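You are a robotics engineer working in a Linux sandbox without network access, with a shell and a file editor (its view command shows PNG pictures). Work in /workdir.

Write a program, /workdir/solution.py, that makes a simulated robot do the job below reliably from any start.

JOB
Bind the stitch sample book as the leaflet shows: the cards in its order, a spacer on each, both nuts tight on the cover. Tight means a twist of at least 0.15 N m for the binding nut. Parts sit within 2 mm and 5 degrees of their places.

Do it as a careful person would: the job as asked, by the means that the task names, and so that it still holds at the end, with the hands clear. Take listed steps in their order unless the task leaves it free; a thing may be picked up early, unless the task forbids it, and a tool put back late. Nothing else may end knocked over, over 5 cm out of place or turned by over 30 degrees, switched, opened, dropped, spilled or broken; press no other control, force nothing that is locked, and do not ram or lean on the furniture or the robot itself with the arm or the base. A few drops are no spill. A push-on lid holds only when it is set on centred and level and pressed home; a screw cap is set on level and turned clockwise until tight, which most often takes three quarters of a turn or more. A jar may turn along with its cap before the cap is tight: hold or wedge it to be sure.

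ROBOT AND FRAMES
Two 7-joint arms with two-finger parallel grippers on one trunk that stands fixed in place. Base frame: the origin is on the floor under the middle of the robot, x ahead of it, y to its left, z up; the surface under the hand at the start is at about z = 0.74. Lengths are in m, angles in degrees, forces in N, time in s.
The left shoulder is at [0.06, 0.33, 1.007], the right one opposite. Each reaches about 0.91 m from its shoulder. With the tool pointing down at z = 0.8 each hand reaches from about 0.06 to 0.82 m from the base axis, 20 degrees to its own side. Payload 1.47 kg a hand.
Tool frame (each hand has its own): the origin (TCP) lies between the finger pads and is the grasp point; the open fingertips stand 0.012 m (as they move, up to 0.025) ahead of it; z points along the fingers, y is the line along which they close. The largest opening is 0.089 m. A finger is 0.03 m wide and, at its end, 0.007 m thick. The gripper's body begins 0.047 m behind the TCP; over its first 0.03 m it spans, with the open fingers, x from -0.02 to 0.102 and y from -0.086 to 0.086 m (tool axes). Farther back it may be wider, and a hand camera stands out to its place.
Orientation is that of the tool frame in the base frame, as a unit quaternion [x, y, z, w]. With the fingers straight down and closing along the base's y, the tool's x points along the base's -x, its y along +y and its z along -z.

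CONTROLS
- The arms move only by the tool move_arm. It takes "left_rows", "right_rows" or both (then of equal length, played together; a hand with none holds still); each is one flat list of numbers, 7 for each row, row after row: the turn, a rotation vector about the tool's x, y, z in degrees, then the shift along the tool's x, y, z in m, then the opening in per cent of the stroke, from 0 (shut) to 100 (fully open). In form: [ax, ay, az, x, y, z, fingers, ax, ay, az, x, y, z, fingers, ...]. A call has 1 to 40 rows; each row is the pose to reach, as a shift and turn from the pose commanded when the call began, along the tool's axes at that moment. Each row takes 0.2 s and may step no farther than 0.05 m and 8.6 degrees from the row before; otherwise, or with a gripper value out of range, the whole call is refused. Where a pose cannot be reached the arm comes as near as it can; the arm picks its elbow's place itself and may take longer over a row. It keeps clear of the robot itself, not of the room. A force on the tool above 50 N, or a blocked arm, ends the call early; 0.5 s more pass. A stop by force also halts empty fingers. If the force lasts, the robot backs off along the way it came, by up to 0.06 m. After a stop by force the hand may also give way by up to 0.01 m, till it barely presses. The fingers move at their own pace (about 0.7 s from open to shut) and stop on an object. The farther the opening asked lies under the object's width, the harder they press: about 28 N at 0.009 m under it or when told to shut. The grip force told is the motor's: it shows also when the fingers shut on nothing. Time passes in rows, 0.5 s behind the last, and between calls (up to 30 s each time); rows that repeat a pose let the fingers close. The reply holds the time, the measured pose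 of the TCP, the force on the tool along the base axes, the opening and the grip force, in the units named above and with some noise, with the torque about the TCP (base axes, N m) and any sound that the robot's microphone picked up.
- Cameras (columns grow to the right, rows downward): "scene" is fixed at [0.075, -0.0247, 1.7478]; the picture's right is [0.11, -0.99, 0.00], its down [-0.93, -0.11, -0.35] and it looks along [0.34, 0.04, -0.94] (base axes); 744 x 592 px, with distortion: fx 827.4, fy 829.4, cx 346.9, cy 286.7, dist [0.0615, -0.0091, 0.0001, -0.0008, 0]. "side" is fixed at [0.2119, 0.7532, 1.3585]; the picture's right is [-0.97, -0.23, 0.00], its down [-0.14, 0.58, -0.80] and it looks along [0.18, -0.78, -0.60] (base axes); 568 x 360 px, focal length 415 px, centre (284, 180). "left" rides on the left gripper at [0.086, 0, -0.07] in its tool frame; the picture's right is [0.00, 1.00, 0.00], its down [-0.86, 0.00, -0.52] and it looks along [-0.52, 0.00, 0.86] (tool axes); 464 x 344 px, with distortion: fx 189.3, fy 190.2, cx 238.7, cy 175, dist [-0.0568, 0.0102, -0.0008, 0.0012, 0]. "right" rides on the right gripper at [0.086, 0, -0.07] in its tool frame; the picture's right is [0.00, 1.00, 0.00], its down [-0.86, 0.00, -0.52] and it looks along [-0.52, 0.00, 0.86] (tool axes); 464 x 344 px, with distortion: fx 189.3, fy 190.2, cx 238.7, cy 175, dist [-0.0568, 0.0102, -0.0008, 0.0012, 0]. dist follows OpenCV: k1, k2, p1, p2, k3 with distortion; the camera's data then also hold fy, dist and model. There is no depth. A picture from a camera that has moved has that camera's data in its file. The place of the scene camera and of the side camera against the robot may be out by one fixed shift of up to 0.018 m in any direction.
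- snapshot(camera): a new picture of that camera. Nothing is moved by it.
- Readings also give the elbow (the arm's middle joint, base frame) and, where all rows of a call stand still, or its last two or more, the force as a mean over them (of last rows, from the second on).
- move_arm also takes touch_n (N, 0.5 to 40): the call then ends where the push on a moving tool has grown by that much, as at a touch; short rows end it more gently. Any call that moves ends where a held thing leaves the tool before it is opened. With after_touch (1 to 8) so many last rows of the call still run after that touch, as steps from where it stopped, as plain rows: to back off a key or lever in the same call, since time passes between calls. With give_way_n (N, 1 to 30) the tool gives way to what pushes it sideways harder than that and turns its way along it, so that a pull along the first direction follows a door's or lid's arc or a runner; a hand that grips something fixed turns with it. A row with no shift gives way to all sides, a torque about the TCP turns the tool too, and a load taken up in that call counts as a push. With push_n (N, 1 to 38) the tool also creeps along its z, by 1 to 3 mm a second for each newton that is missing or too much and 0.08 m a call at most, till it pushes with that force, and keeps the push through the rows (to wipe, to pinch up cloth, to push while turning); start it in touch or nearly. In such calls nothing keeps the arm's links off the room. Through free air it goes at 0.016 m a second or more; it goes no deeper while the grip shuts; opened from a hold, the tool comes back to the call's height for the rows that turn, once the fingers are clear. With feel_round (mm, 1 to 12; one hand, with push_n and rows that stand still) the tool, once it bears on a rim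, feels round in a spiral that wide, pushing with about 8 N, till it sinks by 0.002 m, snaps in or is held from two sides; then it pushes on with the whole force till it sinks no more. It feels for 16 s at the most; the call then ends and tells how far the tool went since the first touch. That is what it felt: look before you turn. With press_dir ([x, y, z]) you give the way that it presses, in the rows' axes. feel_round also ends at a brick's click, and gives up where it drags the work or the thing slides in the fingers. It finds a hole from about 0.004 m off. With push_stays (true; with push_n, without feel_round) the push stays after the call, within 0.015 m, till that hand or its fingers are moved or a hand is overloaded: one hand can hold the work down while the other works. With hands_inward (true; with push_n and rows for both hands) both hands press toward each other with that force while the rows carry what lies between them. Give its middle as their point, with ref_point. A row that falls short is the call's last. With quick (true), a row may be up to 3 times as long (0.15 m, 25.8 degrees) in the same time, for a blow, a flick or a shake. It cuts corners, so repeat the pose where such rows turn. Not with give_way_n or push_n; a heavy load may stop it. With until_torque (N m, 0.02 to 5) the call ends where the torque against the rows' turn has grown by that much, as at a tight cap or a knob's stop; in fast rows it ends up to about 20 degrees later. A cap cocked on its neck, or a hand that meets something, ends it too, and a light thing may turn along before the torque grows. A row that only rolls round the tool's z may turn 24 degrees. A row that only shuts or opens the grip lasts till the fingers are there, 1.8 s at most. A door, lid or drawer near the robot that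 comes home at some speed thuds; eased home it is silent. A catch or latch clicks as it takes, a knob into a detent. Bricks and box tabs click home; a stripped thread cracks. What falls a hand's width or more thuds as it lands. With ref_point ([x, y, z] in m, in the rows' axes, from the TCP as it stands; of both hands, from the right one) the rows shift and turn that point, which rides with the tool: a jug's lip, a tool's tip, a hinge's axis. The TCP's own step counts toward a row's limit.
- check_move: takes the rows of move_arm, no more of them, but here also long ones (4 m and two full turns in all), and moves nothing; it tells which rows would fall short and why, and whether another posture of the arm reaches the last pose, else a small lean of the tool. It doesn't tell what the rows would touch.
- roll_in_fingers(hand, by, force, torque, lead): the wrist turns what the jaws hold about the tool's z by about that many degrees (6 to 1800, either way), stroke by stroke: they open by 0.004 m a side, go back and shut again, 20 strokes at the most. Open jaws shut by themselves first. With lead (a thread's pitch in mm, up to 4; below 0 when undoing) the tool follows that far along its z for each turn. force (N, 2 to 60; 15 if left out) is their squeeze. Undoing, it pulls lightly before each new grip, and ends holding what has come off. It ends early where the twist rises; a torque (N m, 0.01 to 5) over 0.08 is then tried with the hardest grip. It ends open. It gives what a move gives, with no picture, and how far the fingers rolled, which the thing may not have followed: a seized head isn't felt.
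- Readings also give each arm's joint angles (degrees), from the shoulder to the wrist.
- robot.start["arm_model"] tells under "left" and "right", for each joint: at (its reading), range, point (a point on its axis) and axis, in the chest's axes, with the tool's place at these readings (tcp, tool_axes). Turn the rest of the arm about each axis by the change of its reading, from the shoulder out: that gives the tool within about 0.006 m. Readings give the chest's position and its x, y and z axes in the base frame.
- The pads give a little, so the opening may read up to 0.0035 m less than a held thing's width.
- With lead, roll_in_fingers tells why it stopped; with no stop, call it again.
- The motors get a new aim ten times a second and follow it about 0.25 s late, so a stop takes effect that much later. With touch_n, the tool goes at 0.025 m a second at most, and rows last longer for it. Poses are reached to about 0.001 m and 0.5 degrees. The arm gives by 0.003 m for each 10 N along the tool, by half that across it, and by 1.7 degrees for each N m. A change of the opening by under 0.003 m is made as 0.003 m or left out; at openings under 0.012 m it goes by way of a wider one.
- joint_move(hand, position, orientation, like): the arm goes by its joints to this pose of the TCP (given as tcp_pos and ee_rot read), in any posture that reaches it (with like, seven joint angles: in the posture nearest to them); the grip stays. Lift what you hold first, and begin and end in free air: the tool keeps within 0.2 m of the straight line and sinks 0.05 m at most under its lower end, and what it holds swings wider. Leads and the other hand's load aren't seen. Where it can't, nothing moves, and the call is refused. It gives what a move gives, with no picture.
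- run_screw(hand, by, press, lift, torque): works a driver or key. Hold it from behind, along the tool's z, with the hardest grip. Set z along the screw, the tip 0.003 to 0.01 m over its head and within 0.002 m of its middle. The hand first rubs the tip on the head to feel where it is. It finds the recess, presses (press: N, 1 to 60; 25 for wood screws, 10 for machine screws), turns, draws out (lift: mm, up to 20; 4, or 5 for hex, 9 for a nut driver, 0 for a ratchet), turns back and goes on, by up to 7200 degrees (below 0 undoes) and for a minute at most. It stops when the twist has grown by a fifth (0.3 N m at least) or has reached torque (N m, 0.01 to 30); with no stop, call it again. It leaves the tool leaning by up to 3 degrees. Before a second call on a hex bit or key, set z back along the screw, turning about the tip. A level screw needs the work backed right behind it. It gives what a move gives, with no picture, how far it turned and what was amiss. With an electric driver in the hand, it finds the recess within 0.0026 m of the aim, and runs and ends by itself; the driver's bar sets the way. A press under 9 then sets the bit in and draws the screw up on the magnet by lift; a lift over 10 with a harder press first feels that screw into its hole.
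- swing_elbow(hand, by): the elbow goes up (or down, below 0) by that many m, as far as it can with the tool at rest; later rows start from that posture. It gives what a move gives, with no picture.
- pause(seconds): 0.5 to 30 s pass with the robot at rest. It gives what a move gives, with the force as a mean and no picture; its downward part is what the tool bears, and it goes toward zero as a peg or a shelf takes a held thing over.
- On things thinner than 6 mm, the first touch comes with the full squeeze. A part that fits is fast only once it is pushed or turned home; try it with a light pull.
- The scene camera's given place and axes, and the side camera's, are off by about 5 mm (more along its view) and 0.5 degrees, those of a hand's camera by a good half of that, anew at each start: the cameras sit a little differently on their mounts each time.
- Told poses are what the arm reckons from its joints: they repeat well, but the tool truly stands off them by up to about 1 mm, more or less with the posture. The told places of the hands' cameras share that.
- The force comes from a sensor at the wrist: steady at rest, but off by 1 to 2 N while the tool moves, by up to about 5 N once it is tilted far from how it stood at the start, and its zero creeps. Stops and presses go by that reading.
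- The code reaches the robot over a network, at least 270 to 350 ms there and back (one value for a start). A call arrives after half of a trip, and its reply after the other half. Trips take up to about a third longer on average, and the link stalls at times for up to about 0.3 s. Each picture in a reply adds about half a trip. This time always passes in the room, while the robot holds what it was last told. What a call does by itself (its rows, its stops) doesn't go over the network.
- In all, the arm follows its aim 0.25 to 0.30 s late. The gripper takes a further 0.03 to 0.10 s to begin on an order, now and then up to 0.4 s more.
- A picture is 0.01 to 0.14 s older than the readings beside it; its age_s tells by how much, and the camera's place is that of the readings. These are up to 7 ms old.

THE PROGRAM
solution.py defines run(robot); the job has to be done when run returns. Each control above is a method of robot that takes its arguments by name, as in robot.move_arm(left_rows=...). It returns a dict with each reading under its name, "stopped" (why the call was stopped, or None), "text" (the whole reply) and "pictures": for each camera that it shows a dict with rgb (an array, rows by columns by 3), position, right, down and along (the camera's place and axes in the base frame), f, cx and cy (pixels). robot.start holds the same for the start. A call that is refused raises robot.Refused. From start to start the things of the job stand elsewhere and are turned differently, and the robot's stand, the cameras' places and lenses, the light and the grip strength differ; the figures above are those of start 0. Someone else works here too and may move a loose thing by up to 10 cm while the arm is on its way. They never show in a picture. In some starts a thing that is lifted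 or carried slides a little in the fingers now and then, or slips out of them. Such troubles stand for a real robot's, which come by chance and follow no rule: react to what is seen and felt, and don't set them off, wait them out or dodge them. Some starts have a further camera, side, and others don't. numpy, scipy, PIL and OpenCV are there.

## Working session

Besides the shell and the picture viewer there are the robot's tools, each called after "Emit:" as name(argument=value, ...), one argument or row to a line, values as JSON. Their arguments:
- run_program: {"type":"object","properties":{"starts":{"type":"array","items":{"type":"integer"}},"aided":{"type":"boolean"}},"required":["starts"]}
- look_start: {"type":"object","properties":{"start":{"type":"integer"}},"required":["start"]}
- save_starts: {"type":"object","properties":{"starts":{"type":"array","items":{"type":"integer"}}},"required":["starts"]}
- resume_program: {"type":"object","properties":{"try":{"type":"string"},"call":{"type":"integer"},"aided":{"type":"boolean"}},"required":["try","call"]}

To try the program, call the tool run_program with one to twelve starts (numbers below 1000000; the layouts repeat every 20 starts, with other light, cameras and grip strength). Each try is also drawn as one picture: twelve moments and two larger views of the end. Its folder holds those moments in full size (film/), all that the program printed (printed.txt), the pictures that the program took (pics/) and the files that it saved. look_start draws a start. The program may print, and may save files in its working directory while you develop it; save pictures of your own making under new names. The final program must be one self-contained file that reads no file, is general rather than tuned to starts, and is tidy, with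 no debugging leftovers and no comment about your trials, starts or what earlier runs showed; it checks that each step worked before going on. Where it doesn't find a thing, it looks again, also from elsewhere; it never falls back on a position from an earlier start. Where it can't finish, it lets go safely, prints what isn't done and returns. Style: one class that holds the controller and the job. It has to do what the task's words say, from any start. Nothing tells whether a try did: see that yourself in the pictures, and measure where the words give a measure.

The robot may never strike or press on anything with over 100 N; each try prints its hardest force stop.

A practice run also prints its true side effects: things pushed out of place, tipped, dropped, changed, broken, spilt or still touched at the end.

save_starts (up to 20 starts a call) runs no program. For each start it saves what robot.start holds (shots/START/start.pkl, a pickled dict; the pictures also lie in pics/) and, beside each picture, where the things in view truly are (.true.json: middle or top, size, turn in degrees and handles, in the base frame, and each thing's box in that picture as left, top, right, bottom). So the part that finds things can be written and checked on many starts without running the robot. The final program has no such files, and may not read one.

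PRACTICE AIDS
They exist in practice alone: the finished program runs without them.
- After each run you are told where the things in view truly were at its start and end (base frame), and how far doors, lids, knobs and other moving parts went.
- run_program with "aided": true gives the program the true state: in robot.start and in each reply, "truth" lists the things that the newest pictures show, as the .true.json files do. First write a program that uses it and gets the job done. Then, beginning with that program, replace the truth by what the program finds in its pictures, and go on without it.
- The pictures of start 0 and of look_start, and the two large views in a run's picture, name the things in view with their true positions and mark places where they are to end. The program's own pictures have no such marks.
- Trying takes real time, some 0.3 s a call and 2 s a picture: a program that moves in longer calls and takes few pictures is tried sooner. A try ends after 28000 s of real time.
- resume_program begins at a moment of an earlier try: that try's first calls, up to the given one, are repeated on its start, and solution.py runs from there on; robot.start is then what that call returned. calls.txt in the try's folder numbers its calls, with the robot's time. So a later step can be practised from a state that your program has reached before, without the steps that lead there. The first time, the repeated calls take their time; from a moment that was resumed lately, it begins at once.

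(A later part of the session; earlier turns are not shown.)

```bash
cd /workdir; cat src/a_vision.py
```

```text
"""Binds the stitch sample book: cards and spacers onto the posts, then the cover and two nuts.

Poses are 4x4 matrices. A part's frame lies in the middle of its top face, with x along its
length and y toward its holes. The book's frame is that of the back cover.
"""
import contextlib
import itertools
from types import SimpleNamespace

import cv2
import numpy as np
from scipy.optimize import linear_sum_assignment
from scipy.spatial.transform import Rotation

MM = 0.001
DEG = np.pi / 180

TABLE_GUESS = 0.74          # the table's height, until a finger has felt the back cover
BOARD_DEPTH = 0.003         # the board's top lies this far under the back cover's top
TABLE_DEPTH = 0.009         # and the table this far
REST_HEIGHT = 0.009         # the top of a flat part on its rests stands this far over it
POST_HEIGHT = 0.041         # and the posts' tips this far
POSTS = (0.05, -0.05)       # where they stand along the book
BOARD = ((-0.38, -0.235), (0.38, 0.085))    # the board's corners in the book's frame
PILOT = 0.003               # the unthreaded length at a post's tip
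PITCH = 0.0008
SAMPLES = 5
TIGHT = 0.26                # N m; the job asks for 0.15 at least
STROKE = 0.0888             # the fingers' full opening


# ---------------------------------------------------------------- poses

def frame(rotation=np.eye(3), position=(0, 0, 0)):
    pose = np.eye(4)
    pose[:3, :3], pose[:3, 3] = rotation, position
    return pose


def shift(x=0.0, y=0.0, z=0.0):
    return frame(position=(x, y, z))


def turn(axis, degrees):
    return frame(Rotation.from_euler(axis, degrees, degrees=True).as_matrix())


def twist(vector):
    """The pose of a shift (m) and a rotation vector (rad)."""
    return frame(Rotation.from_rotvec(vector[3:6]).as_matrix(), vector[:3])


def untwist(pose):
    return np.concatenate([pose[:3, 3], Rotation.from_matrix(pose[:3, :3]).as_rotvec()])


def inverse(pose):
    return np.linalg.inv(pose)


def carried(pose, points):
    return np.asarray(points) @ pose[:3, :3].T + pose[:3, 3]


def yaw_of(pose):
    return np.arctan2(pose[1, 0], pose[0, 0]) / DEG


def tilt_of(pose):
    return np.arccos(min(1.0, abs(pose[2, 2]))) / DEG


def levelled(pose):
    return shift(*pose[:3, 3]) @ turn('z', yaw_of(pose))


def headed(pose, direction):
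    """The pose turned about its own z until its x lies as near as it can to a direction."""
    x, y, _ = direction @ pose[:3, :3]
    return pose @ turn('z', np.arctan2(y, x) / DEG)


def at_height(pose, z):
    return shift(z=z - pose[2, 3]) @ pose


def wrapped(degrees):
    return (degrees + 180) % 360 - 180


def apart(first, second):
    """The level distance between two poses."""
    return float(np.linalg.norm(first[:2, 3] - second[:2, 3]))


def changed(poses, changes):
    """Poses after shifts (mm) and turns (degrees) along their own axes, a row of six numbers each."""
    moves = np.tile(np.eye(4), (len(changes), 1, 1))
    moves[:, :3, :3] = Rotation.from_rotvec(changes[:, 3:] * DEG).as_matrix()
    moves[:, :3, 3] = changes[:, :3] * MM
    return poses @ moves


def variations(pose, x=(0,), y=(0,), z=(0,), roll=(0,), pitch=(0,), yaw=(0,)):
    """The pose with every mix of these changes."""
    return changed(pose, np.array(list(itertools.product(x, y, z, roll, pitch, yaw)), float))


def steps(limit, step):
    count = int(round(limit / step))
    return np.arange(-count, count + 1) * step


def box(xs, ys, zs):
    return np.array(list(itertools.product(xs, ys, zs)), float)


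# ---------------------------------------------------------------- shapes
# Measures are given in mm. An edge point is a row of six numbers: its place, and the
# direction that leads off its face.

def segment(start, end, outward, z=0.0, spacing=3.0):
    start, end = np.array(start, float), np.array(end, float)
    length = np.linalg.norm(end - start)
    along = np.linspace(2, length - 2, max(2, int(length / spacing))) / length
    return np.array([[*(start + share * (end - start)) * MM, z * MM, *outward, 0] for share in along])


def outline(x0, x1, y0, y1, z=0.0, spacing=3.0):
    return np.vstack([segment((x0, y0), (x1, y0), (0, -1), z, spacing),
                      segment((x0, y1), (x1, y1), (0, 1), z, spacing),
                      segment((x0, y0), (x0, y1), (-1, 0), z, spacing / 2),
                      segment((x1, y0), (x1, y1), (1, 0), z, spacing / 2)])


def ring(x, y, radius, count=16, hole=True):
    angles = np.arange(count) * 2 * np.pi / count
    spokes = np.column_stack([np.cos(angles), np.sin(angles), np.zeros(count)])
    return np.hstack([((x, y, 0) + radius * spokes) * MM, -spokes if hole else spokes])


def patch(xs, ys, z=0.0):
    return box(xs, ys, [z]) * MM


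def slab(length, width, x=0, y=0, z=0):
    """Points all over a level rectangle."""
    xs, ys = (np.linspace(-size / 2, size / 2, int(size / 3) + 2) for size in (length, width))
    return patch(xs + x, ys + y, z)


def mirrored(edges):
    return np.vstack([edges * (sx, sy, 1, sx, sy, 1) for sx in (1, -1) for sy in (1, -1)])


def make_shape(name, size, edges, spine=0, face=None, white=None, colour=None, raised=(), rests=()):
    """spine: where along y the holes lie. face, white: points of its own colour and of its label.
    colour: its tint. raised, rests: slabs that stand on it, and those that it is laid out on."""
    length, width, height = np.array(size) * MM
    return SimpleNamespace(name=name, length=length, width=width, height=height, edges=np.vstack(edges),
                           spine=spine * MM, face=face, white=white, colour=colour,
                           top=np.vstack([slab(*size[:2]), *raised]), rests=rests)


TAN = np.array([0.15, 0.28])    # a spacer's tint
HOLES = [ring(-50, 20, 3), ring(50, 20, 3)]
BARS = [slab(8, 44, x, 0, -3) for x in (-40, 40)]
CARD = make_shape('card', (150, 56, 3), [outline(-75, 75, -28, 28), outline(-66, 66, -23, 7, 2.8), *HOLES], 20,
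                  face=patch(steps(40, 8), (15, 19, 23)), white=patch((-62, -60, 60, 62), steps(9, 3) - 8, 2.8),
                  raised=[slab(132, 30, 0, -8, 2.8)], rests=BARS)
COVER = make_shape('front cover', (150, 56, 3), [outline(-75, 75, -28, 28), outline(-50, 50, -20, 2, 0.2), *HOLES], 20,
                   face=patch(steps(40, 8), (10, 16, 22)), white=patch(steps(45, 9), (-17, -1)), rests=BARS)
SPACER = make_shape('spacer', (150, 16, 3), [outline(-75, 75, -8, 8), ring(-50, 0, 3), ring(50, 0, 3)],
                    face=patch((-66, -60, -36, -24, -12, 0, 12, 24, 36, 60, 66), (-3, 0, 3)), colour=TAN,
                    rests=[slab(8, 12, x, 0, -3) for x in (-35, 35)])
LAYERS = [CARD, SPACER] * SAMPLES + [COVER]
STACK_HEIGHT = sum(shape.height for shape in LAYERS)
NUT_RIM, NUT_HOLE = ring(0, 0, 12, 36, hole=False), ring(0, 0, 2.3)
NUT = make_shape('nut', (24, 24, 13), [NUT_RIM, NUT_HOLE])
NUT_PROFILE = np.array([(11.7, -0.3), (11.9, -7.5), (6.3, -13)]) * MM     # radius and height of its outer corners
KNOB = shift(z=-0.004)      # the middle of its knurled part
# How a nut can lie: its tilt, the headings to try, how far its heading may sway, and a handicap for rarer ways.
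NUT_LIES = ((0, 1, 1, 0), (42, 16, 8, 0.03), (90, 24, 8, 0.03), (180, 1, 1, 0.12))
JIG = make_shape('jig', (170, 76, 3), [mirrored(np.vstack([
    segment((85, 17), (85, 38), (1, 0), 0, 1.5), segment((64, 38), (85, 38), (0, 1), 0, 1.5)]))],
    raised=[slab(5, 5, x / MM, 20, POST_HEIGHT / MM) for x in POSTS])
BACK = make_shape('back cover', (154, 60, 3),
                  [segment((-62, side * 30), (62, side * 30), (0, side)) for side in (1, -1)]
                  + [segment((side * 77, -15), (side * 77, 15), (side, 0), 0, 1.5) for side in (1, -1)] + [JIG.edges], 20,
                  face=patch(steps(64, 8), (-12, -4, 4, 12)))
LEAFLET = make_shape('leaflet', (420, 306, 0), [outline(-210, 210, 0, 306, 0, 16), outline(16, 186, 12, 79, 0, 8),
                                                outline(46, 157, 23, 48, 0, 8)])
LEAFLET_SLOPE = turn('x', 60)
PLATE_SKETCH = outline(-75.5, 75.5, -28.5, 28.5, 0, 8)
STRIP_SKETCH = np.vstack([outline(-75, 75, -8, 8, 0, 8), ring(-50, 0, 3, 4), ring(50, 0, 3, 4)])


def body(shape, pose, margin=0.0, depth=None):
    x, y = shape.length / 2 + margin, shape.width / 2 + margin
    return carried(pose, box((-x, x), (-y, y), (0, -(shape.height if depth is None else depth))))


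def fingertip(gap):
    """How far the fingertips stand ahead of the TCP at an opening."""
    return float(np.sqrt(0.0564 ** 2 - (gap / 2 - 0.0087) ** 2) - 0.0314)


# ---------------------------------------------------------------- pictures

def make_view(picture):
    axes = Rotation.from_matrix(np.column_stack([picture['right'], picture['down'], picture['along']]))
    rgb = np.asarray(picture['rgb'], np.float32)
    free = np.zeros(rgb.shape[:2], np.uint8)
    free[4:-4, 4:-4] = 1
    return SimpleNamespace(
        rgb=rgb, free=free, camera=frame(axes.as_matrix(), picture['position']), maps={},
        focal=np.array([picture['f'], picture.get('fy', picture['f'])]),
        centre=np.array([picture['cx'], picture['cy']]), distortion=np.array(picture.get('dist', np.zeros(5))))


def project(view, points, camera=None):
    camera = view.camera if camera is None else camera
    local = (np.asarray(points) - camera[:3, 3]) @ camera[:3, :3]
    depth = np.maximum(local[..., 2], 0.002)
    x, y = np.clip(local[..., 0] / depth, -2, 2), np.clip(local[..., 1] / depth, -2, 2)
    k1, k2, p1, p2, k3 = view.distortion
    r = x * x + y * y
    gain = 1 + r * (k1 + r * (k2 + r * k3))
    bent = [x * gain + 2 * p1 * x * y + p2 * (r + 2 * x * x), y * gain + p1 * (r + 2 * y * y) + 2 * p2 * x * y]
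    return np.stack(bent, -1) * view.focal + view.centre


def sharpness(view, pose):
    """Pixels per mm at a place."""
    return view.focal[0] * MM / np.linalg.norm(pose[:3, 3] - view.camera[:3, 3])


def slid(view, pose, z):
    """The pose moved along the line of sight to another height."""
    sight = pose[:3, 3] - view.camera[:3, 3]
    return shift(*sight * (z - pose[2, 3]) / sight[2]) @ pose


def sample(image, pixels, method=cv2.INTER_CUBIC):
    flat = pixels.reshape(len(pixels), -1, 2).astype(np.float32)
    values = cv2.remap(image, flat, None, method, borderMode=cv2.BORDER_CONSTANT)
    return values.reshape(pixels.shape[:-1] + image.shape[2:])


def visible(view, pixels):
    return sample(view.free, pixels, cv2.INTER_NEAREST) > 0


def without(view, *bodies):
    """The view with all that lies behind these convex bodies marked as not to be looked at."""
    free = view.free.copy()
    for corners in bodies:
        ahead = corners[(corners - view.camera[:3, 3]) @ view.camera[:3, 2] > 0.01]
        if len(ahead) > 2:
            hull = cv2.convexHull(np.round(project(view, ahead)).astype(np.int32))
            cv2.fillConvexPoly(free, hull, 0)
            cv2.polylines(free, [hull], True, 0, 3)
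    return SimpleNamespace(**{**vars(view), 'free': free, 'maps': {}})


def gripper_bodies(tool, gap):
    inner, tip, wide = gap / 2, fingertip(gap), (-0.016, 0.016)
    finger = [box(wide, (inner, inner + 0.007), (tip - 0.06, tip)),
              box(wide, (inner, inner + 0.014), (tip - 0.06, tip - 0.018)),
              np.vstack([box(wide, (inner + 0.002, inner + 0.028), (tip - 0.06, tip - 0.04)),
                         box(wide, (0.008, 0.075), (-0.07,))])]
    palm = box((-0.03, 0.03), (-0.05, 0.05), (-0.08, -0.059))
    return [carried(tool, corners) for corners in [palm, *finger, *(part * (1, -1, 1) for part in finger)]]


def colour_at(view, points):
    """The median log colour at these points, or None where too few of them show."""
    pixels = project(view, points)
    pixels = pixels[visible(view, pixels)]
    if len(pixels) < 4:
        return None
    return np.log(np.maximum(np.median(sample(view.rgb, pixels), 0), 0) + 4)


def tint(log_colour):
    """Red against green and yellow against blue, whatever the brightness."""
    red, green, blue = np.moveaxis(log_colour, -1, 0)
    return np.stack([(red - green) / 2 ** 0.5, (red + green - 2 * blue) / 6 ** 0.5], -1)


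def rectify(view, plane, xs, ys):
    """The picture laid onto a plane's grid (rows follow ys), and where it shows anything."""
    grid = np.stack(np.meshgrid(xs, ys, [0.0]), -1)[:, :, 0]
    pixels = project(view, carried(plane, grid))
    return np.maximum(sample(view.rgb, pixels, cv2.INTER_LINEAR), 0), visible(view, pixels)


# ---------------------------------------------------------------- fitting shapes to edges

def edge_maps(rgb, free, spread, colour=None):
    """For each of sixteen directions, how clearly (0 to 1) the colour changes across it nearby.
    Where a tint is given, only those edges count that lead off something of that tint."""
    smooth = cv2.GaussianBlur(np.log(rgb + 25), (0, 0), 0.9)
    gx, gy = (cv2.Sobel(smooth, cv2.CV_32F, *order, scale=0.125) for order in ((1, 0), (0, 1)))
    xx, xy, yy = (gx * gx).sum(2), (gx * gy).sum(2), (gy * gy).sum(2)
    ways = [(np.cos(angle), np.sin(angle)) for angle in np.arange(16) * np.pi / 8]
    across = [np.sqrt(np.maximum(xx * c * c + 2 * xy * c * s + yy * s * s, 0)) for c, s in ways[:8]]
    free = cv2.erode(free.astype(np.uint8), np.ones((5, 5), np.uint8))
    if colour is not None:
        off = np.linalg.norm(tint(np.log(cv2.GaussianBlur(rgb, (0, 0), 0.7) + 4)) - colour, axis=-1)
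        alike = np.clip((0.33 - off) / 0.15, 0, 1).astype(np.float32)
    maps = []
    for k, (c, s) in enumerate(ways[:8 if colour is None else 16]):
        clear = np.maximum(across[k % 8] - 1.5 * across[(k + 4) % 8] - 0.008, 0) * free
        clear = (clear / (clear + 0.025)).astype(np.float32)
        if colour is not None:
            clear *= cv2.warpAffine(alike, np.array([[1, 0, 1.8 * c], [0, 1, 1.8 * s]]), alike.shape[::-1])
        maps.append(cv2.GaussianBlur(cv2.dilate(clear, np.ones((spread, spread), np.uint8)), (0, 0), spread / 4))
    return np.array(maps * (16 // len(maps)))


def direction_bin(directions):
    return np.round(np.arctan2(directions[..., 1], directions[..., 0]) / (np.pi / 8)).astype(int) % 16


def unit(vectors):
    return vectors / (np.linalg.norm(vectors, axis=-1, keepdims=True) + 1e-12)


def nut_outline(eye):
    """Points on a nut's outline as seen from a place in its frame, the outward and the lengthwise directions."""
    sight = unit(eye - KNOB[:3, 3])
    first = unit(np.cross(sight, (1, 0.01, 0)))
    normals = NUT_RIM[:, 3:4] * first + NUT_RIM[:, 4:5] * np.cross(sight, first)
    level = normals * (1, 1, 0)
    corners = NUT_PROFILE[(np.stack([np.linalg.norm(level, axis=-1), normals[..., 2]], -1) @ NUT_PROFILE.T).argmax(-1)]
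    return unit(level) * corners[..., :1] + corners[..., 1:] * (0, 0, 1), normals, np.cross(sight, normals)


def seen_edges(view, shape, edges, poses, camera):
    """Edge points for one pose or a stack of them: in the part's frame, as pixels, and the
    unit direction in the picture that leads off the face. Seen from below, the underside counts."""
    axes = np.swapaxes(poses[..., :3, :3], -1, -2)
    eye = np.swapaxes(axes @ (camera[:3, 3] - poses[..., :3, 3])[..., None], -1, -2)
    points = edges[:, :3] - (eye[..., 2:] < 0) * np.array([0, 0, shape.height])
    normals = np.broadcast_to(edges[:, 3:], points.shape).copy()
    tangents = np.cross((0, 0, 1), normals)
    if shape is NUT:
        rim = slice(len(NUT_RIM))
        points[..., rim, :], normals[..., rim, :], tangents[..., rim, :] = nut_outline(eye)
    places = points @ axes + poses[..., None, :3, 3]
    pixels = project(view, places, camera)
    across = unit(project(view, places + 1e-4 * tangents @ axes, camera) - pixels)[..., ::-1] * (-1, 1)
    side = ((project(view, places + 1e-4 * normals @ axes, camera) - pixels) * across).sum(-1, keepdims=True)
    return points, pixels, np.where(side < 0, -across, across)


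def agreement(views, shape, poses, spread):
    """For each of many poses, how well (0 to 1) the shape's edges agree with the pictures."""
    edges = shape.edges[::max(1, len(shape.edges) // 60)]
    scores = np.zeros(len(poses))
    for view in views:
        key = spread, shape.colour is None
        if key not in view.maps:
            view.maps[key] = edge_maps(view.rgb, view.free, spread, shape.colour)
        for first in range(0, len(poses), 2000):
            _, pixels, across = seen_edges(view, shape, edges, poses[first:first + 2000], view.camera)
            column, row = np.moveaxis(np.clip(np.round(pixels), 0, np.array(view.free.shape[::-1]) - 1).astype(int), -1, 0)
            hits = view.maps[key][direction_bin(across), row, column].sum(1)
            scores[first:first + 2000] += hits / np.maximum(view.free[row, column].sum(1), 0.6 * len(edges))
    return scores / len(views)


def likeliest(views, shape, poses, count=3, spread=3):
    return poses[np.argsort(-agreement(views, shape, poses, spread))[:count]]


def brass_level(profile, on_rim):
    """What falls off along lines that lead out of a nut: yellow or glare at its rim, brightness at its hole."""
    logs = np.log(profile + 4)
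    glare = np.maximum(logs[..., 0] - logs[:, -1:, 0], 0)
    return np.where(on_rim[:, None], tint(logs)[..., 1] + 0.5 * glare, logs[..., 0])


def trace(view, shape, pose, reach, camera):
    """Finds, within reach (pixels) of each visible edge point, the first clear change of colour."""
    points, pixels, across = seen_edges(view, shape, shape.edges, pose, camera)
    eye = carried(inverse(pose), camera[:3, 3])
    edge_on = shape.width / MM * sharpness(view, pose) * abs(eye[2]) < 4.5 * np.hypot(eye[1], eye[2])
    shown = visible(view, pixels - 2 * across) & visible(view, pixels + 2 * across) & (shape is NUT or not edge_on)
    points, pixels, across = points[shown], pixels[shown], across[shown]
    endwise = np.abs(shape.edges[shown, 3]) > 0.7
    if not shown.any():
        return SimpleNamespace(points=points, pixels=pixels, across=across, endwise=endwise, shown=endwise)
    offsets = steps(reach + 1, 0.25)
    along = across[:, ::-1] * (-1, 1)
    comb = offsets[:, None, None] * across[:, None, None] + steps(0.8, 0.8)[:, None] * along[:, None, None]
    profile = np.maximum(sample(view.rgb, pixels[:, None, None] + comb).mean(2), 0)
    if shape is NUT:
        shine = brass_level(profile, np.flatnonzero(shown) < len(NUT_RIM)) * profile.mean((1, 2))[:, None]
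        slope = shine[:, :-4] - shine[:, 4:]
    else:
        slope = np.linalg.norm(profile[:, :-4] - profile[:, 4:], axis=2)
    before, middle, after = slope[:, :-2], slope[:, 1:-1], slope[:, 2:]
    peaks = middle * (middle > before) * (middle >= after)
    clear = peaks > np.maximum(0.45 * peaks.max(1), 0.045 * profile.mean((1, 2)))[:, None]
    pick = np.arange(len(points)), clear.argmax(1)
    bend = np.minimum(before[pick] - 2 * middle[pick] + after[pick], -1e-9)
    found = offsets[3:-3][pick[1]] + 0.25 * np.clip(0.5 * (before[pick] - after[pick]) / bend, -1, 1)
    keep = clear.any(1)
    return SimpleNamespace(points=points[keep], pixels=(pixels + found[:, None] * across)[keep],
                           across=across[keep], endwise=endwise[keep], shown=endwise)


def fit(views, shape, pose, slack, mount_slack=(0, 0), reaches=(3, 2, 1.2, 0.8), seeds=None):
    """Fits a shape's pose to its edges in one or more views, and with it a camera's mount if asked.

    slack is how far the pose may be off: x, y, z in mm and roll, pitch, yaw in degrees. Edges are
    sought within each of the reaches (mm) in turn, at first round the seeds, if each view has its
    own idea of the pose. The result's support is the share of the visible edges that lie where
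    the pose puts them, with those along the shape and across it counted alike.
    """
    scale = np.repeat([MM, DEG, MM, DEG], 3) * np.concatenate([slack, np.repeat(mount_slack, 3)])
    loose = np.flatnonzero(scale)

    def poses(values):
        change = np.zeros(12)
        change[loose] = values * scale[loose]
        return pose @ twist(change[:6]), twist(change[6:])

    def misses(values):
        part, mount = poses(values)
        return np.concatenate([((project(view, carried(part, seen.points), view.camera @ mount) - seen.pixels)
                                * seen.across).sum(1) for view, seen in zip(views, traces)])

    values = np.zeros(len(loose))
    for reach in np.maximum(np.array(reaches) * max(sharpness(view, pose) for view in views), 1.5):
        part, mount = poses(values)
        traces = [trace(view, shape, seed, reach, view.camera @ mount)
                  for view, seed in zip(views, seeds or [part] * len(views))]
        errors, seeds = misses(values), None
        slopes = np.column_stack([(misses(values + 1e-3 * way) - errors) / 1e-3 for way in np.eye(len(loose))])
        change = np.zeros(len(loose))
        for width in reach * np.array([1, 0.5, 0.3, 0.2, 0.2, 0.2]):
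            weighted = slopes.T / (1 + ((errors + slopes @ change) / width) ** 2)
            change = -np.linalg.solve(weighted @ slopes + np.eye(len(loose)), weighted @ errors + values)
        values = values + change
    part, mount = poses(values)
    agree = np.concatenate([seen.endwise for seen in traces])[np.abs(misses(values)) < 0.6]
    shown, whole = np.concatenate([seen.shown for seen in traces]), np.abs(shape.edges[:, 3]) > 0.7
    shares = [(agree == kind).sum() / max((shown == kind).sum(), 0.45 * (whole == kind).sum() * len(views))
              for kind in (True, False)]
    return SimpleNamespace(shape=shape, pose=part, mount=mount, support=float(np.sqrt(np.prod(shares))))


def best(fits):
    return max(fits, key=lambda found: found.support, default=None)
```

```bash
cd /workdir; cat src/b_find.py
```

```text
# ---------------------------------------------------------------- finding things

def peaks(score, floor, radius, count):
    """The rows and columns of the highest peaks that stand this many cells apart."""
    highest = cv2.dilate(score, np.ones((2 * radius + 1,) * 2, np.uint8))
    rows, columns = np.nonzero((score >= highest) & (score > floor))
    order = np.argsort(-score[rows, columns])[:count]
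    return zip(rows[order], columns[order])


def askew(first, second):
    """The angle between the lengths of two flat parts."""
    return np.arccos(min(1.0, abs(first[:3, 0] @ second[:3, 0]))) / DEG


def in_line(first, second, across, degrees):
    """Whether two flat parts' poses differ by little more than a shift along their length."""
    x, y, _ = carried(inverse(levelled(first)), second[:3, 3])
    return abs(x) < 0.06 and abs(y) < across and askew(first, second) < degrees


def distinct(fits, same):
    kept = []
    for found in sorted(fits, key=lambda found: -found.support):
        if not any(same(other.pose, found.pose) for other in kept):
            kept.append(found)
    return kept


def sweep(view, shape, centre, radius, count):
    """Level poses round a place, best first, at which the picture shows an outline like the shape's."""
    cell, border, sketch = 0.002, 45, STRIP_SKETCH if shape is SPACER else PLATE_SKETCH
    offsets = steps(radius + shape.length / 2, cell)
    rgb, free = rectify(view, shift(*centre), offsets, offsets)
    maps = np.pad(edge_maps(rgb, free, 3, shape.colour), ((0, 0), (border, border), (border, border)))
    score, yaws = np.zeros(free.shape, np.float32), np.zeros(free.shape)
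    for yaw in range(0, 180, 3):
        corners = np.round(carried(turn('z', yaw), sketch[:, :3])[:, :2] / cell).astype(int) + border
        total = np.zeros_like(score)
        for direction, (column, row) in zip(direction_bin(carried(turn('z', yaw), sketch[:, 3:])), corners):
            total += maps[direction, row:row + len(offsets), column:column + len(offsets)]
        yaws[total > score] = yaw
        score = np.maximum(score, total)
    score *= np.maximum(*np.abs(np.meshgrid(offsets, offsets))) <= radius
    spots = [SimpleNamespace(support=score[row, column],
                             pose=shift(*centre) @ shift(offsets[column], offsets[row]) @ turn('z', yaws[row, column]))
             for row, column in peaks(score / len(sketch), 0.2, 3, 4 * count)]
    return [spot.pose for spot in distinct(spots, lambda *poses: in_line(*poses, 0.005, 7))[:count]]


def shade(view, found):
    """The log colour of a card's or cover's face against its own white, or None."""
    face, white = (colour_at(view, carried(found.pose, points)) for points in (found.shape.face, found.shape.white))
    return None if face is None or white is None else face - white


def looks_right(view, found):
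    """Whether the colours at a flat part's fitted pose suit its shape."""
    face = colour_at(view, carried(found.pose, found.shape.face))
    if face is None:
        return False
    if found.shape is SPACER:
        return np.linalg.norm(tint(face) - TAN) < 0.3
    if found.shape is BACK:
        around = colour_at(view, carried(found.pose, patch(steps(48, 8), (-38, 38))))
        pixels = project(view, carried(found.pose, BACK.face))
        plain = np.log(np.maximum(sample(view.rgb, pixels[visible(view, pixels)]).mean(1), 1)).std() < 0.25
        return around is not None and plain and face[0] < around[0] - 0.25
    against = shade(view, found)
    if against is None:
        return False
    if found.shape is COVER:
        return against.mean() < -0.6 and tint(against).max() < 0
    return against.max() < 0.25 and np.linalg.norm(tint(against)) > 0.2


def tilted_fit(views, shape, pose):
    """Fits a flat part that the first view shows near a level pose, however high and tilted it lies."""
    chance, count = np.random.default_rng(0), 3000
    changes = chance.normal(0, (10, 3, 0, 7, 7, 3), (count, 6))
    changes[::3, 3] = chance.uniform(-1, 1, count // 3) * (90 if shape is SPACER else 50)
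    poses = changed(np.array([slid(views[0], pose, pose[2, 3] + rise * MM) for rise in chance.triangular(-14, -4, 40, count)]),
                    changes)
    if shape is not SPACER:
        poses[::2] = poses[::2] @ turn('z', 180)
    for spread, reach in ((5, 1), (5, 0.7), (3, 0.5), (3, 0.35), (3, 0.2)):
        poses = likeliest(views, shape, poses, 24, spread)
        changes = chance.normal(0, (8, 3, 4, 24 if shape is SPACER else 8, 4, 2), (720, 6))
        poses = np.concatenate([poses, changed(np.tile(poses, (30, 1, 1)), reach * changes)])
    found = best(fit(views, shape, guess, (3, 3, 3, 6, 3, 2)) for guess in likeliest(views, shape, poses, 8)[::7])
    if shape is SPACER and found.pose[2, 2] < 0:
        found.pose = found.pose @ shift(z=-shape.height) @ turn('x', 180)
    return found


def level_fit(view, shape, pose):
    if shape is BACK:       # it is sought before the camera's distance is known well
        guesses = [variations(slid(view, pose, pose[2, 3] + rise * MM), steps(9, 1.5), steps(6, 1.5)) for rise in steps(18, 3)]
        pose = likeliest([view], shape, np.concatenate(guesses), 1)[0]
    options = [fit([view], shape, pose @ turn('z', half), (3, 3, 4, 0.5, 0.5, 2))
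               for half in ((0,) if shape.white is None else (0, 180))]
    return best(option for option in options if looks_right(view, option))


def find_flat(views, shape, centre, radius, count, tilted=False):
    """The flat parts of a shape that lie within a radius of a place, best first; level ones only, unless asked."""
    fits = []
    for first, view in enumerate(views):
        for pose in sweep(view, shape, centre, radius, count):
            if any(found.support > 0.85 and apart(slid(view, found.pose, centre[2]), pose) < 0.006 for found in fits):
                continue
            found = tilted_fit(views[first:] + views[:first], shape, pose) if tilted else level_fit(view, shape, pose)
            if found and found.support > (0.74 if shape is not BACK and not tilted else 0.6) and looks_right(view, found):
                found.tint = tint(shade(view, found)) if shape is CARD else None
                fits.append(found)
    return distinct(fits, lambda *poses: in_line(*poses, 0.008, 8))


def brass_only(view):
    """The view with brass shown white and all else black."""
    rgb = cv2.GaussianBlur(view.rgb, (0, 0), 0.7)
    glare = np.clip((rgb.max(-1) - 180) / 50, 0, 1)
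    brass = np.clip((tint(np.log(rgb + 4))[..., 1] + 0.3 * glare - 0.42) / 0.2, 0, 1) * np.clip(rgb[..., 0] / 25 - 1, 0, 1)
    return SimpleNamespace(**{**vars(view), 'rgb': np.dstack([100 * brass.astype(np.float32)] * 3), 'maps': {}})


def brass_spots(brass, centre, radius, count):
    """Places, best first, where there is a round spot of brass of a nut's size."""
    cell = 0.0015
    offsets = steps(radius, cell)
    rgb, free = rectify(brass, shift(*centre), offsets, offsets)
    amount, free = rgb[..., 0] / 100, free.astype(np.float32)
    x, y = np.meshgrid(steps(0.024, cell), steps(0.024, cell))
    distance, sector = np.hypot(x, y), np.floor(np.arctan2(y, x) / (np.pi / 4)) % 8

    def mean(mask):
        kernel = mask.astype(np.float32)
        return cv2.filter2D(amount * free, -1, kernel) / np.maximum(cv2.filter2D(free, -1, kernel), 0.6 * mask.sum())

    around = np.sort([mean((distance > 0.018) & (distance < 0.024) & (sector == k)) for k in range(8)], 0)[-3]
    score = (mean(distance < 0.012) - around).astype(np.float32)
    return [shift(*centre) @ shift(offsets[column], offsets[row]) for row, column in peaks(score, 0.25, 8, count)]


def brass_share(views, pose):
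    """The share of a nut's outline that has more brass just inside it than just outside."""
    falls = []
    for view in views:
        _, pixels, across = seen_edges(view, NUT, NUT.edges, pose, view.camera)
        pairs = np.stack([pixels + step * sharpness(view, pose) * across for step in (-3, 3)], 1)[:len(NUT_RIM)]
        level = brass_level(np.maximum(sample(view.rgb, pairs), 0), np.full(len(pairs), True))
        falls += list((level[:, 0] - level[:, 1])[visible(view, pairs).all(1)])
    return np.clip(np.array(falls) / 0.25, 0, 1).sum() / max(len(falls), 16)


def find_nuts(views, centre, radius, count, rises=(0,)):
    """The nuts within a radius of a place, best first; rises (mm) are heights to try against the place's."""
    brass, fits = [brass_only(view) for view in views], []
    for view in brass:
        for spot in brass_spots(view, centre, radius, count):
            if any(apart(slid(view, found.pose @ KNOB, centre[2]), spot) < 0.01 for found in fits):
                continue
            middles = np.concatenate([variations(slid(view, spot, centre[2] + rise * MM), steps(3, 1.5), steps(3, 1.5))
                                      for rise in rises])
            middles = likeliest(brass, NUT, middles @ inverse(KNOB), 40) @ KNOB
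            options = []
            for tilt, ways, sway, handicap in NUT_LIES[:None if len(views) > 1 else 2]:
                guesses = np.concatenate([middles @ turn('z', way * 360 / ways) @ turn('x', tilt) @ inverse(KNOB)
                                          for way in range(ways)])
                found = best(fit(views, NUT, guess, (2, 2, 2, 1, sway, 0), reaches=(2, 1.5, 1, 0.8))
                             for guess in likeliest(brass, NUT, guesses, 3, 1))
                found.support -= handicap
                options.append(found)
            found = best(options)
            found.options, found.share = options, brass_share(views, found.pose)  # DEV
            if found.support > 0.48 and brass_share(views, found.pose) > 0.95:
                found.tint = None
                fits.append(found)
    return distinct(fits, lambda *poses: apart(*poses) < 0.015)


def posts_side(views, poses):
    """Above zero where the posts stand on the +y side of the back cover's pose in each view, else below."""
    evidence = 0.0
    for (view, book), side, x in itertools.product(zip(views, poses), (1, -1), (50, -50)):
        post, left, right = (colour_at(view, carried(book, box((x + dx,), (side * 20 + dy,), np.arange(24, 40, 2)) * MM))
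                             for dx, dy in ((0, 0), (6, 6), (-6, -6)))
        if post is not None and left is not None and right is not None:
            evidence += side * max(0.0, tint(post)[1] - max(tint(left)[1], tint(right)[1]))
    return evidence


def find_post(view, guess):
    """The pose of a post's tip, seen from straight above against the dark cover, or None."""
    offsets = steps(0.006, 0.00025)
    rgb, free = rectify(view, guess @ shift(z=-PILOT), offsets, offsets)
    brass = rgb[..., 0] - rgb[..., 2]
    low, high = np.percentile(brass, (30, 97))
    weight = np.clip((brass - low) / (high - low + 1e-6) * 2.5 - 0.5, 0, 1)
    if not free.all() or high - low < 15 or not 8 < weight.sum() * 0.25 ** 2 < 45:
        return None
    return guess @ shift(weight.sum(0) @ offsets / weight.sum(), weight.sum(1) @ offsets / weight.sum())


def find_hole(view, guess):
    """The pose of a nut's top by its dark hole, which lies in a guess's plane and near its x axis, or None."""
    xs, ys = steps(0.012, 0.00025), steps(0.007, 0.00025)
    light, (x, y) = rectify(view, guess, xs, ys)[0].sum(-1) + 12, np.meshgrid(xs, ys)
    dip = cv2.GaussianBlur(np.log(light), (0, 0), 12) - cv2.GaussianBlur(np.log(light), (0, 0), 5)
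    deepest = np.argmax(dip * (np.abs(x) < 0.007) * (np.abs(y) < 0.003))
    distance = np.hypot(x - x.flat[deepest], y - y.flat[deepest])
    weight = np.clip(0.75 - light / np.median(light[(distance > 0.004) & (distance < 0.006)]), 0, 1) * (distance < 0.0038)
    note('hole', weight.sum() * 0.25 ** 2)  # DEV
    if not 1.2 < weight.sum() * 0.25 ** 2 < 14:
        return None
    return guess @ shift(np.average(x, weights=weight), np.average(y, weights=weight))


def find_leaflet(view, foot):
    """Fits the leaflet, which stands on the table somewhere near a pose for the middle of its foot."""
    guesses = variations(foot, steps(240, 8), steps(96, 6), yaw=steps(24, 2)) @ LEAFLET_SLOPE
    fits = []
    for rough in likeliest([view], LEAFLET, guesses, 6, 7):
        near = variations(rough @ inverse(LEAFLET_SLOPE), steps(9, 3), steps(9, 3), steps(6, 3), yaw=steps(2, 1))
        fits.append(fit([view], LEAFLET, likeliest([view], LEAFLET, near @ LEAFLET_SLOPE, 1)[0], (4, 4, 4, 1, 1, 1)))
    return best(fits)


def read_order(view, leaflet, tints):
    """The cards' tints in the order of the leaflet's steps 2 to 6, or None where that isn't plain."""
    strength, counts = np.linalg.norm(tints, axis=1), []
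    for step in range(1, SAMPLES + 1):
        left, bottom = -201 + 100.5 * (step % 4), 186 - 89 * (step // 4)
        rgb, free = rectify(view, leaflet, (left + np.arange(4, 97, 0.7)) * MM, (bottom + np.arange(22, 68, 0.7)) * MM)
        if free.mean() < 0.9:
            return None
        colours = np.log(rgb[free] + 4)
        paper = np.median(colours[colours.sum(1) >= np.percentile(colours.sum(1), 80)], 0)
        seen = tint(colours - paper)
        along = seen @ tints.T / strength
        off_hue = np.arccos(np.clip(along / (np.linalg.norm(seen, axis=1, keepdims=True) + 1e-9), -1, 1)) / DEG
        counts.append((np.clip(along / strength - 0.3, 0, 0.7) ** 2 * np.exp(-(off_hue / 16) ** 2)).sum(0))
    shares = np.array(counts) / (np.sum(counts, 0) + 1e-9)
    panels, cards = linear_sum_assignment(-np.log(shares + 1e-3))
    note('shares', np.round(shares[:, cards], 2).tolist())  # DEV
    return tints[cards] if (shares.argmax(0)[cards] == panels).all() else None
```

```bash
cd /workdir; cat dev/tr.sh; cat dev/pics.py | head -40; cat dev/q4.py; for s in 1 4; do echo == $s; grep -v '^   #' runs/018_start$s/trace.txt | grep -v '^survey\|^jig\|^held' | awk '/DROPPING/{f=1} f' | cut -c1-170 | head -50; done
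```

```text
#!/bin/bash
# usage: tr.sh run from-pattern lines [width]
sed -n "/$2/,\$p" runs/$1/trace.txt | sed -n "$3p" | sed "s/stopped in row/row/; s/(left hand)://; s/(right hand)://; s/; the commanded pose is now the measured one//; s/the torque grew by the amount asked/TORQUE/; s/ w[0-9]* / /; s/{'touch_n': \([0-9.]*\)}/t\1/; s/{'until_torque': \([0-9.]*\)}/q\1/; s/  */ /g" | cut -c1-${4:-190}
# usage: pics.py run cols scale [x0,x1,y0,y1] ids...
exec(open('dev/geo.py').read())
run,cols,sc=sys.argv[1],int(sys.argv[2]),float(sys.argv[3]);ids=sys.argv[4:];crop=None
if ',' in ids[0]: crop=[int(x) for x in ids[0].split(',')];ids=ids[1:]
L=load(run);ims=[]
for i in ids:
    t,c,r,last=L[int(i)];v=make_view(r['pictures'][c]);v.free[:]=1
    ims.append(draw(v,[],sc*(464/v.rgb.shape[1] if crop is None else 1),crop,f'{i} {c}'))
sheet(ims,cols)
import sys,re,glob
for r in sys.argv[1:]:
    L=open(f'runs/{r}/trace.txt').read().split('STAGE stacked')
    if len(L)<2: continue
    L=L[1].split('\n');out=''
    for i,l in enumerate(L):
        if l.startswith('plan'): out+='\n   '+l[6]+' '
        elif l.startswith('nut ['): out+='n(%s,%s) '%tuple(l[5:].split()[:2])
        elif l.startswith('post ['): out+='P '
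        elif l.startswith('on tip'): out+='tip%.1f '%float(l.split()[2])
        elif l.startswith('nut height'): out+='OK'
        elif l.startswith('post False'): out+='Pfalse '
        m=re.search(r"F\((.*?)\).*g([0-9.]+)/.*touch_n': [35]",l)
        if m and out.count('P ') and (L[i-1].startswith('on tip') or "'touch_n': 5" in l or (L[i+1].startswith('   #') and 'PIC' in L[i+1] and L[i+2].startswith('hole'))): 
            out+='[z%.1f F%s] '%(float(re.search(r' (0\.8[0-9]*)\)',l)[1])*1e3-800,m[1])
    print(r,'\n'.join(x[:260] for x in out.split('\n') if 'P ' in x).replace('\n','\n'+' '*len(r)+' '))
== 1
DROPPING 0 t127
INJECTED drop at row 3 of 12
plan (right True True -1.814  [0.0 0.1 15.5 | 0.05 0.34 180.00])
pressed 0 0 0.2
plan (right True False 0.2828  [0.0 0.0 19.0 | -0.00 -0.00 -0.00])
pressed 1 0 -0.1
plan (left True False 0.2973  [0.0 0.0 15.6 | -0.00 -0.00 0.00])
DROPPING 2 t239
INJECTED drop at row 7 of 11
plan (left True False 0.703 S [0.0 0.0 19.0 | -0.00 -0.00 0.00])
pressed 2 0 -0.2
plan (left True False 0.3216  [0.0 0.0 19.0 | -0.00 -0.00 -0.00])
pressed 3 0 -0.5
plan (right True False 0.2904  [0.0 0.0 15.6 | -0.00 -0.00 180.00])
pressed 4 0 -0.5
plan (right True False 0.3079  [-0.0 -0.0 19.0 | -0.00 -0.00 0.00])
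DROPPING 5 t397
INJECTED drop at row 9 of 15
plan (right True True -0.3707 SB [0.3 -3.3 21.8 | 8.14 0.73 0.05])
drag [ -12.83 -119.31    0.  ] 0.12
plan (right False True -2.746 SB [12.4 -3.9 21.5 | 9.55 0.99 0.08])
plan (right True True -3.015 SB [12.4 -3.4 21.8 | 8.20 0.93 0.07])
plan (right True True -2.71 SB [-11.6 -3.3 21.8 | 8.00 0.91 0.06])
plan (right True False 0.3382  [-0.0 0.0 19.0 | -0.00 -0.00 -0.00])
pressed 5 0 -0.5
plan (left True False 0.1299  [0.0 0.0 15.6 | -0.00 0.00 -0.00])
DROPPING 6 t563
INJECTED drop at row 9 of 12
plan (left True True -8.38 S [-0.1 0.1 17.8 | -0.34 -0.29 0.00])
pressed 6 0 -0.7
plan (left True True -2.741 SB [0.4 -3.0 22.0 | -1.60 11.49 -179.56])
drag [-22.16 -17.58   0.  ] 0.02828
plan (left True False 0.3539  [0.0 0.0 19.0 | -0.00 0.00 -0.00])
DROPPING 7 t673
INJECTED drop at row 14 of 15
plan (left True True -0.8127 ASB [0.1 6.7 19.5 | 0.32 27.90 177.79])
plan (left True True -0.4335 ASB [12.1 5.3 20.6 | 0.53 21.00 178.73])
plan (left True True -0.1047 ASB [-11.8 5.5 20.4 | 0.63 22.19 178.57])
drag [ -40.61 -119.8     0.  ] 0.1265
plan (right True True -7.165 S [-12.0 -0.2 21.0 | 0.45 -0.11 -0.00])
pressed 7 0 -0.7
plan (left True False 0.2104  [0.0 0.0 15.6 | -0.00 0.00 -0.00])
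pressed 8 0 -0.8
plan (left True True 0.6796 SB [-23.5 0.4 23.1 | 1.79 1.29 179.98])
drag [-21.97 -17.81   0.  ] 0.02828
UNWOUND (24.3 4.9 1.2 115.7 0.1 59.3 -58.5) None
plan (right True True 0.3842 ASB [-60.0 -0.1 23.9 | 0.19 -4.87 -0.01])
plan (right True True 1.089 SB [-11.6 0.1 23.2 | -0.26 0.98 -0.00])
plan (right True True 1.39 ASB [-60.1 -0.6 23.7 | 1.43 -4.97 -0.06])
drag [-19.92   1.76   0.  ] 0.02
== 4
DROPPING 3 t231
INJECTED drop at row 10 of 15
plan (right True True -8.413 S [-0.1 -0.7 21.7 | 1.84 -0.18 -0.00])
plan (right True True -8.437 S [-0.0 -0.8 21.5 | 2.04 -0.05 -0.00])
plan (right True True -8.032 S [-12.1 -0.5 21.7 | 1.25 -0.22 -0.00])
plan (right True True -7.743 S [11.9 -0.3 21.6 | 0.68 -0.13 -0.00])
drag [-40.02 113.13   0.  ] 0.12
UNWOUND (22.1 4.9 3.6 115.5 -0.5 59.6 -83.5) None
plan (right True True -6.192 A [-60.6 -4.7 17.2 | 14.15 -7.52 -0.93])
aside [119.6 0.2 11.8 | -17.02 -5.13 90.56]
plan (right True True -1.288 S [-0.0 1.4 22.2 | -3.43 -0.02 0.00])
plan (right True True -0.9189 S [-12.0 0.2 22.5 | -0.39 -0.10 0.00])
plan (right True False 0.2488  [-0.0 0.0 19.0 | -0.00 0.00 -180.00])
pressed 3 0 -0.7
plan (right True False 0.2478  [0.0 0.0 15.6 | -0.00 -0.00 180.00])
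plan (right True True -1.66  [1.5 0.1 16.0 | 7.69 0.45 179.82])
pressed 4 0 -0.5
plan (right True False 0.2771  [0.0 0.0 19.0 | -0.00 -0.00 180.00])
pressed 5 0 -0.6
UNWOUND (24.4 4.9 1.2 115.6 -0.2 59.5 -64.2) None
plan (left True False 0.1094  [0.0 0.0 15.6 | -0.00 -0.00 0.00])
pressed 6 0 -0.9
plan (left True False 0.3584  [0.0 0.0 19.0 | -0.00 0.00 -0.00])
pressed 7 0 -0.6
plan (left True False 0.1824  [0.0 0.0 15.6 | -0.00 0.00 -0.00])
pressed 8 0 -0.9
plan (right True True -1.457  [-0.2 0.8 22.2 | -1.88 -0.51 0.01])
plan (right True True -1.092  [-12.0 0.6 22.1 | 0.15 -2.42 -179.98])
plan (right True True -0.7585  [12.0 -0.4 22.3 | -0.04 -1.67 179.99])
drag [-20.     0.23   0.  ] 0.02
plan (right True True -0.3613 S [-24.1 0.4 22.6 | 0.26 -1.47 -179.99])
plan (right True True -0.02217 S [23.9 -0.5 22.6 | -0.20 -1.83 179.99])
plan (right True True 1.205 AS [-58.1 -1.2 22.6 | -0.23 -4.51 179.94])
UNWOUND (22.9 4.9 2.7 115.6 -0.4 59.4 -152.4) None
plan (right True True 0.6637 S [-24.0 -0.2 22.5 | -0.14 0.72 -180.00])
drag [ -0.88 -19.98   0.  ] 0.02
plan (right True True 1.057 S [0.0 0.7 22.4 | 0.16 2.59 179.98])
plan (right True True 0.8674 AS [-58.1 0.5 22.6 | -1.19 -0.32 0.00])
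drag [-19.99  -0.76   0.  ] 0.02
plan (right True True 0.8751 S [23.9 0.9 22.6 | -2.10 -0.13 0.00])
plan (right True True 1.547 S [-0.1 0.2 22.7 | -0.47 -0.14 0.00])
DROPPING 9 t1089
INJECTED drop at row 13 of 15
plan (right True True -1.284 ASB [-0.0 7.3 19.0 | -19.50 -0.13 0.02])
drag [-39.43 120.19   0.  ] 1.156
plan (right True True -8.275  [-0.0 -0.3 21.9 | 0.64 -0.11 -0.00])
plan (right True True -2.949 AS [62.2 6.5 20.9 | -16.11 9.75 -1.38])
aside [-159.6 -40.3 15.1 | 20.67 4.96 90.54]
plan (right True True -1.337 S [-0.1 -0.3 22.5 | 0.71 -0.29 -0.00])
plan (right True True -0.9009 S [-12.1 -0.8 22.7 | 1.86 -0.14 -0.00])
```

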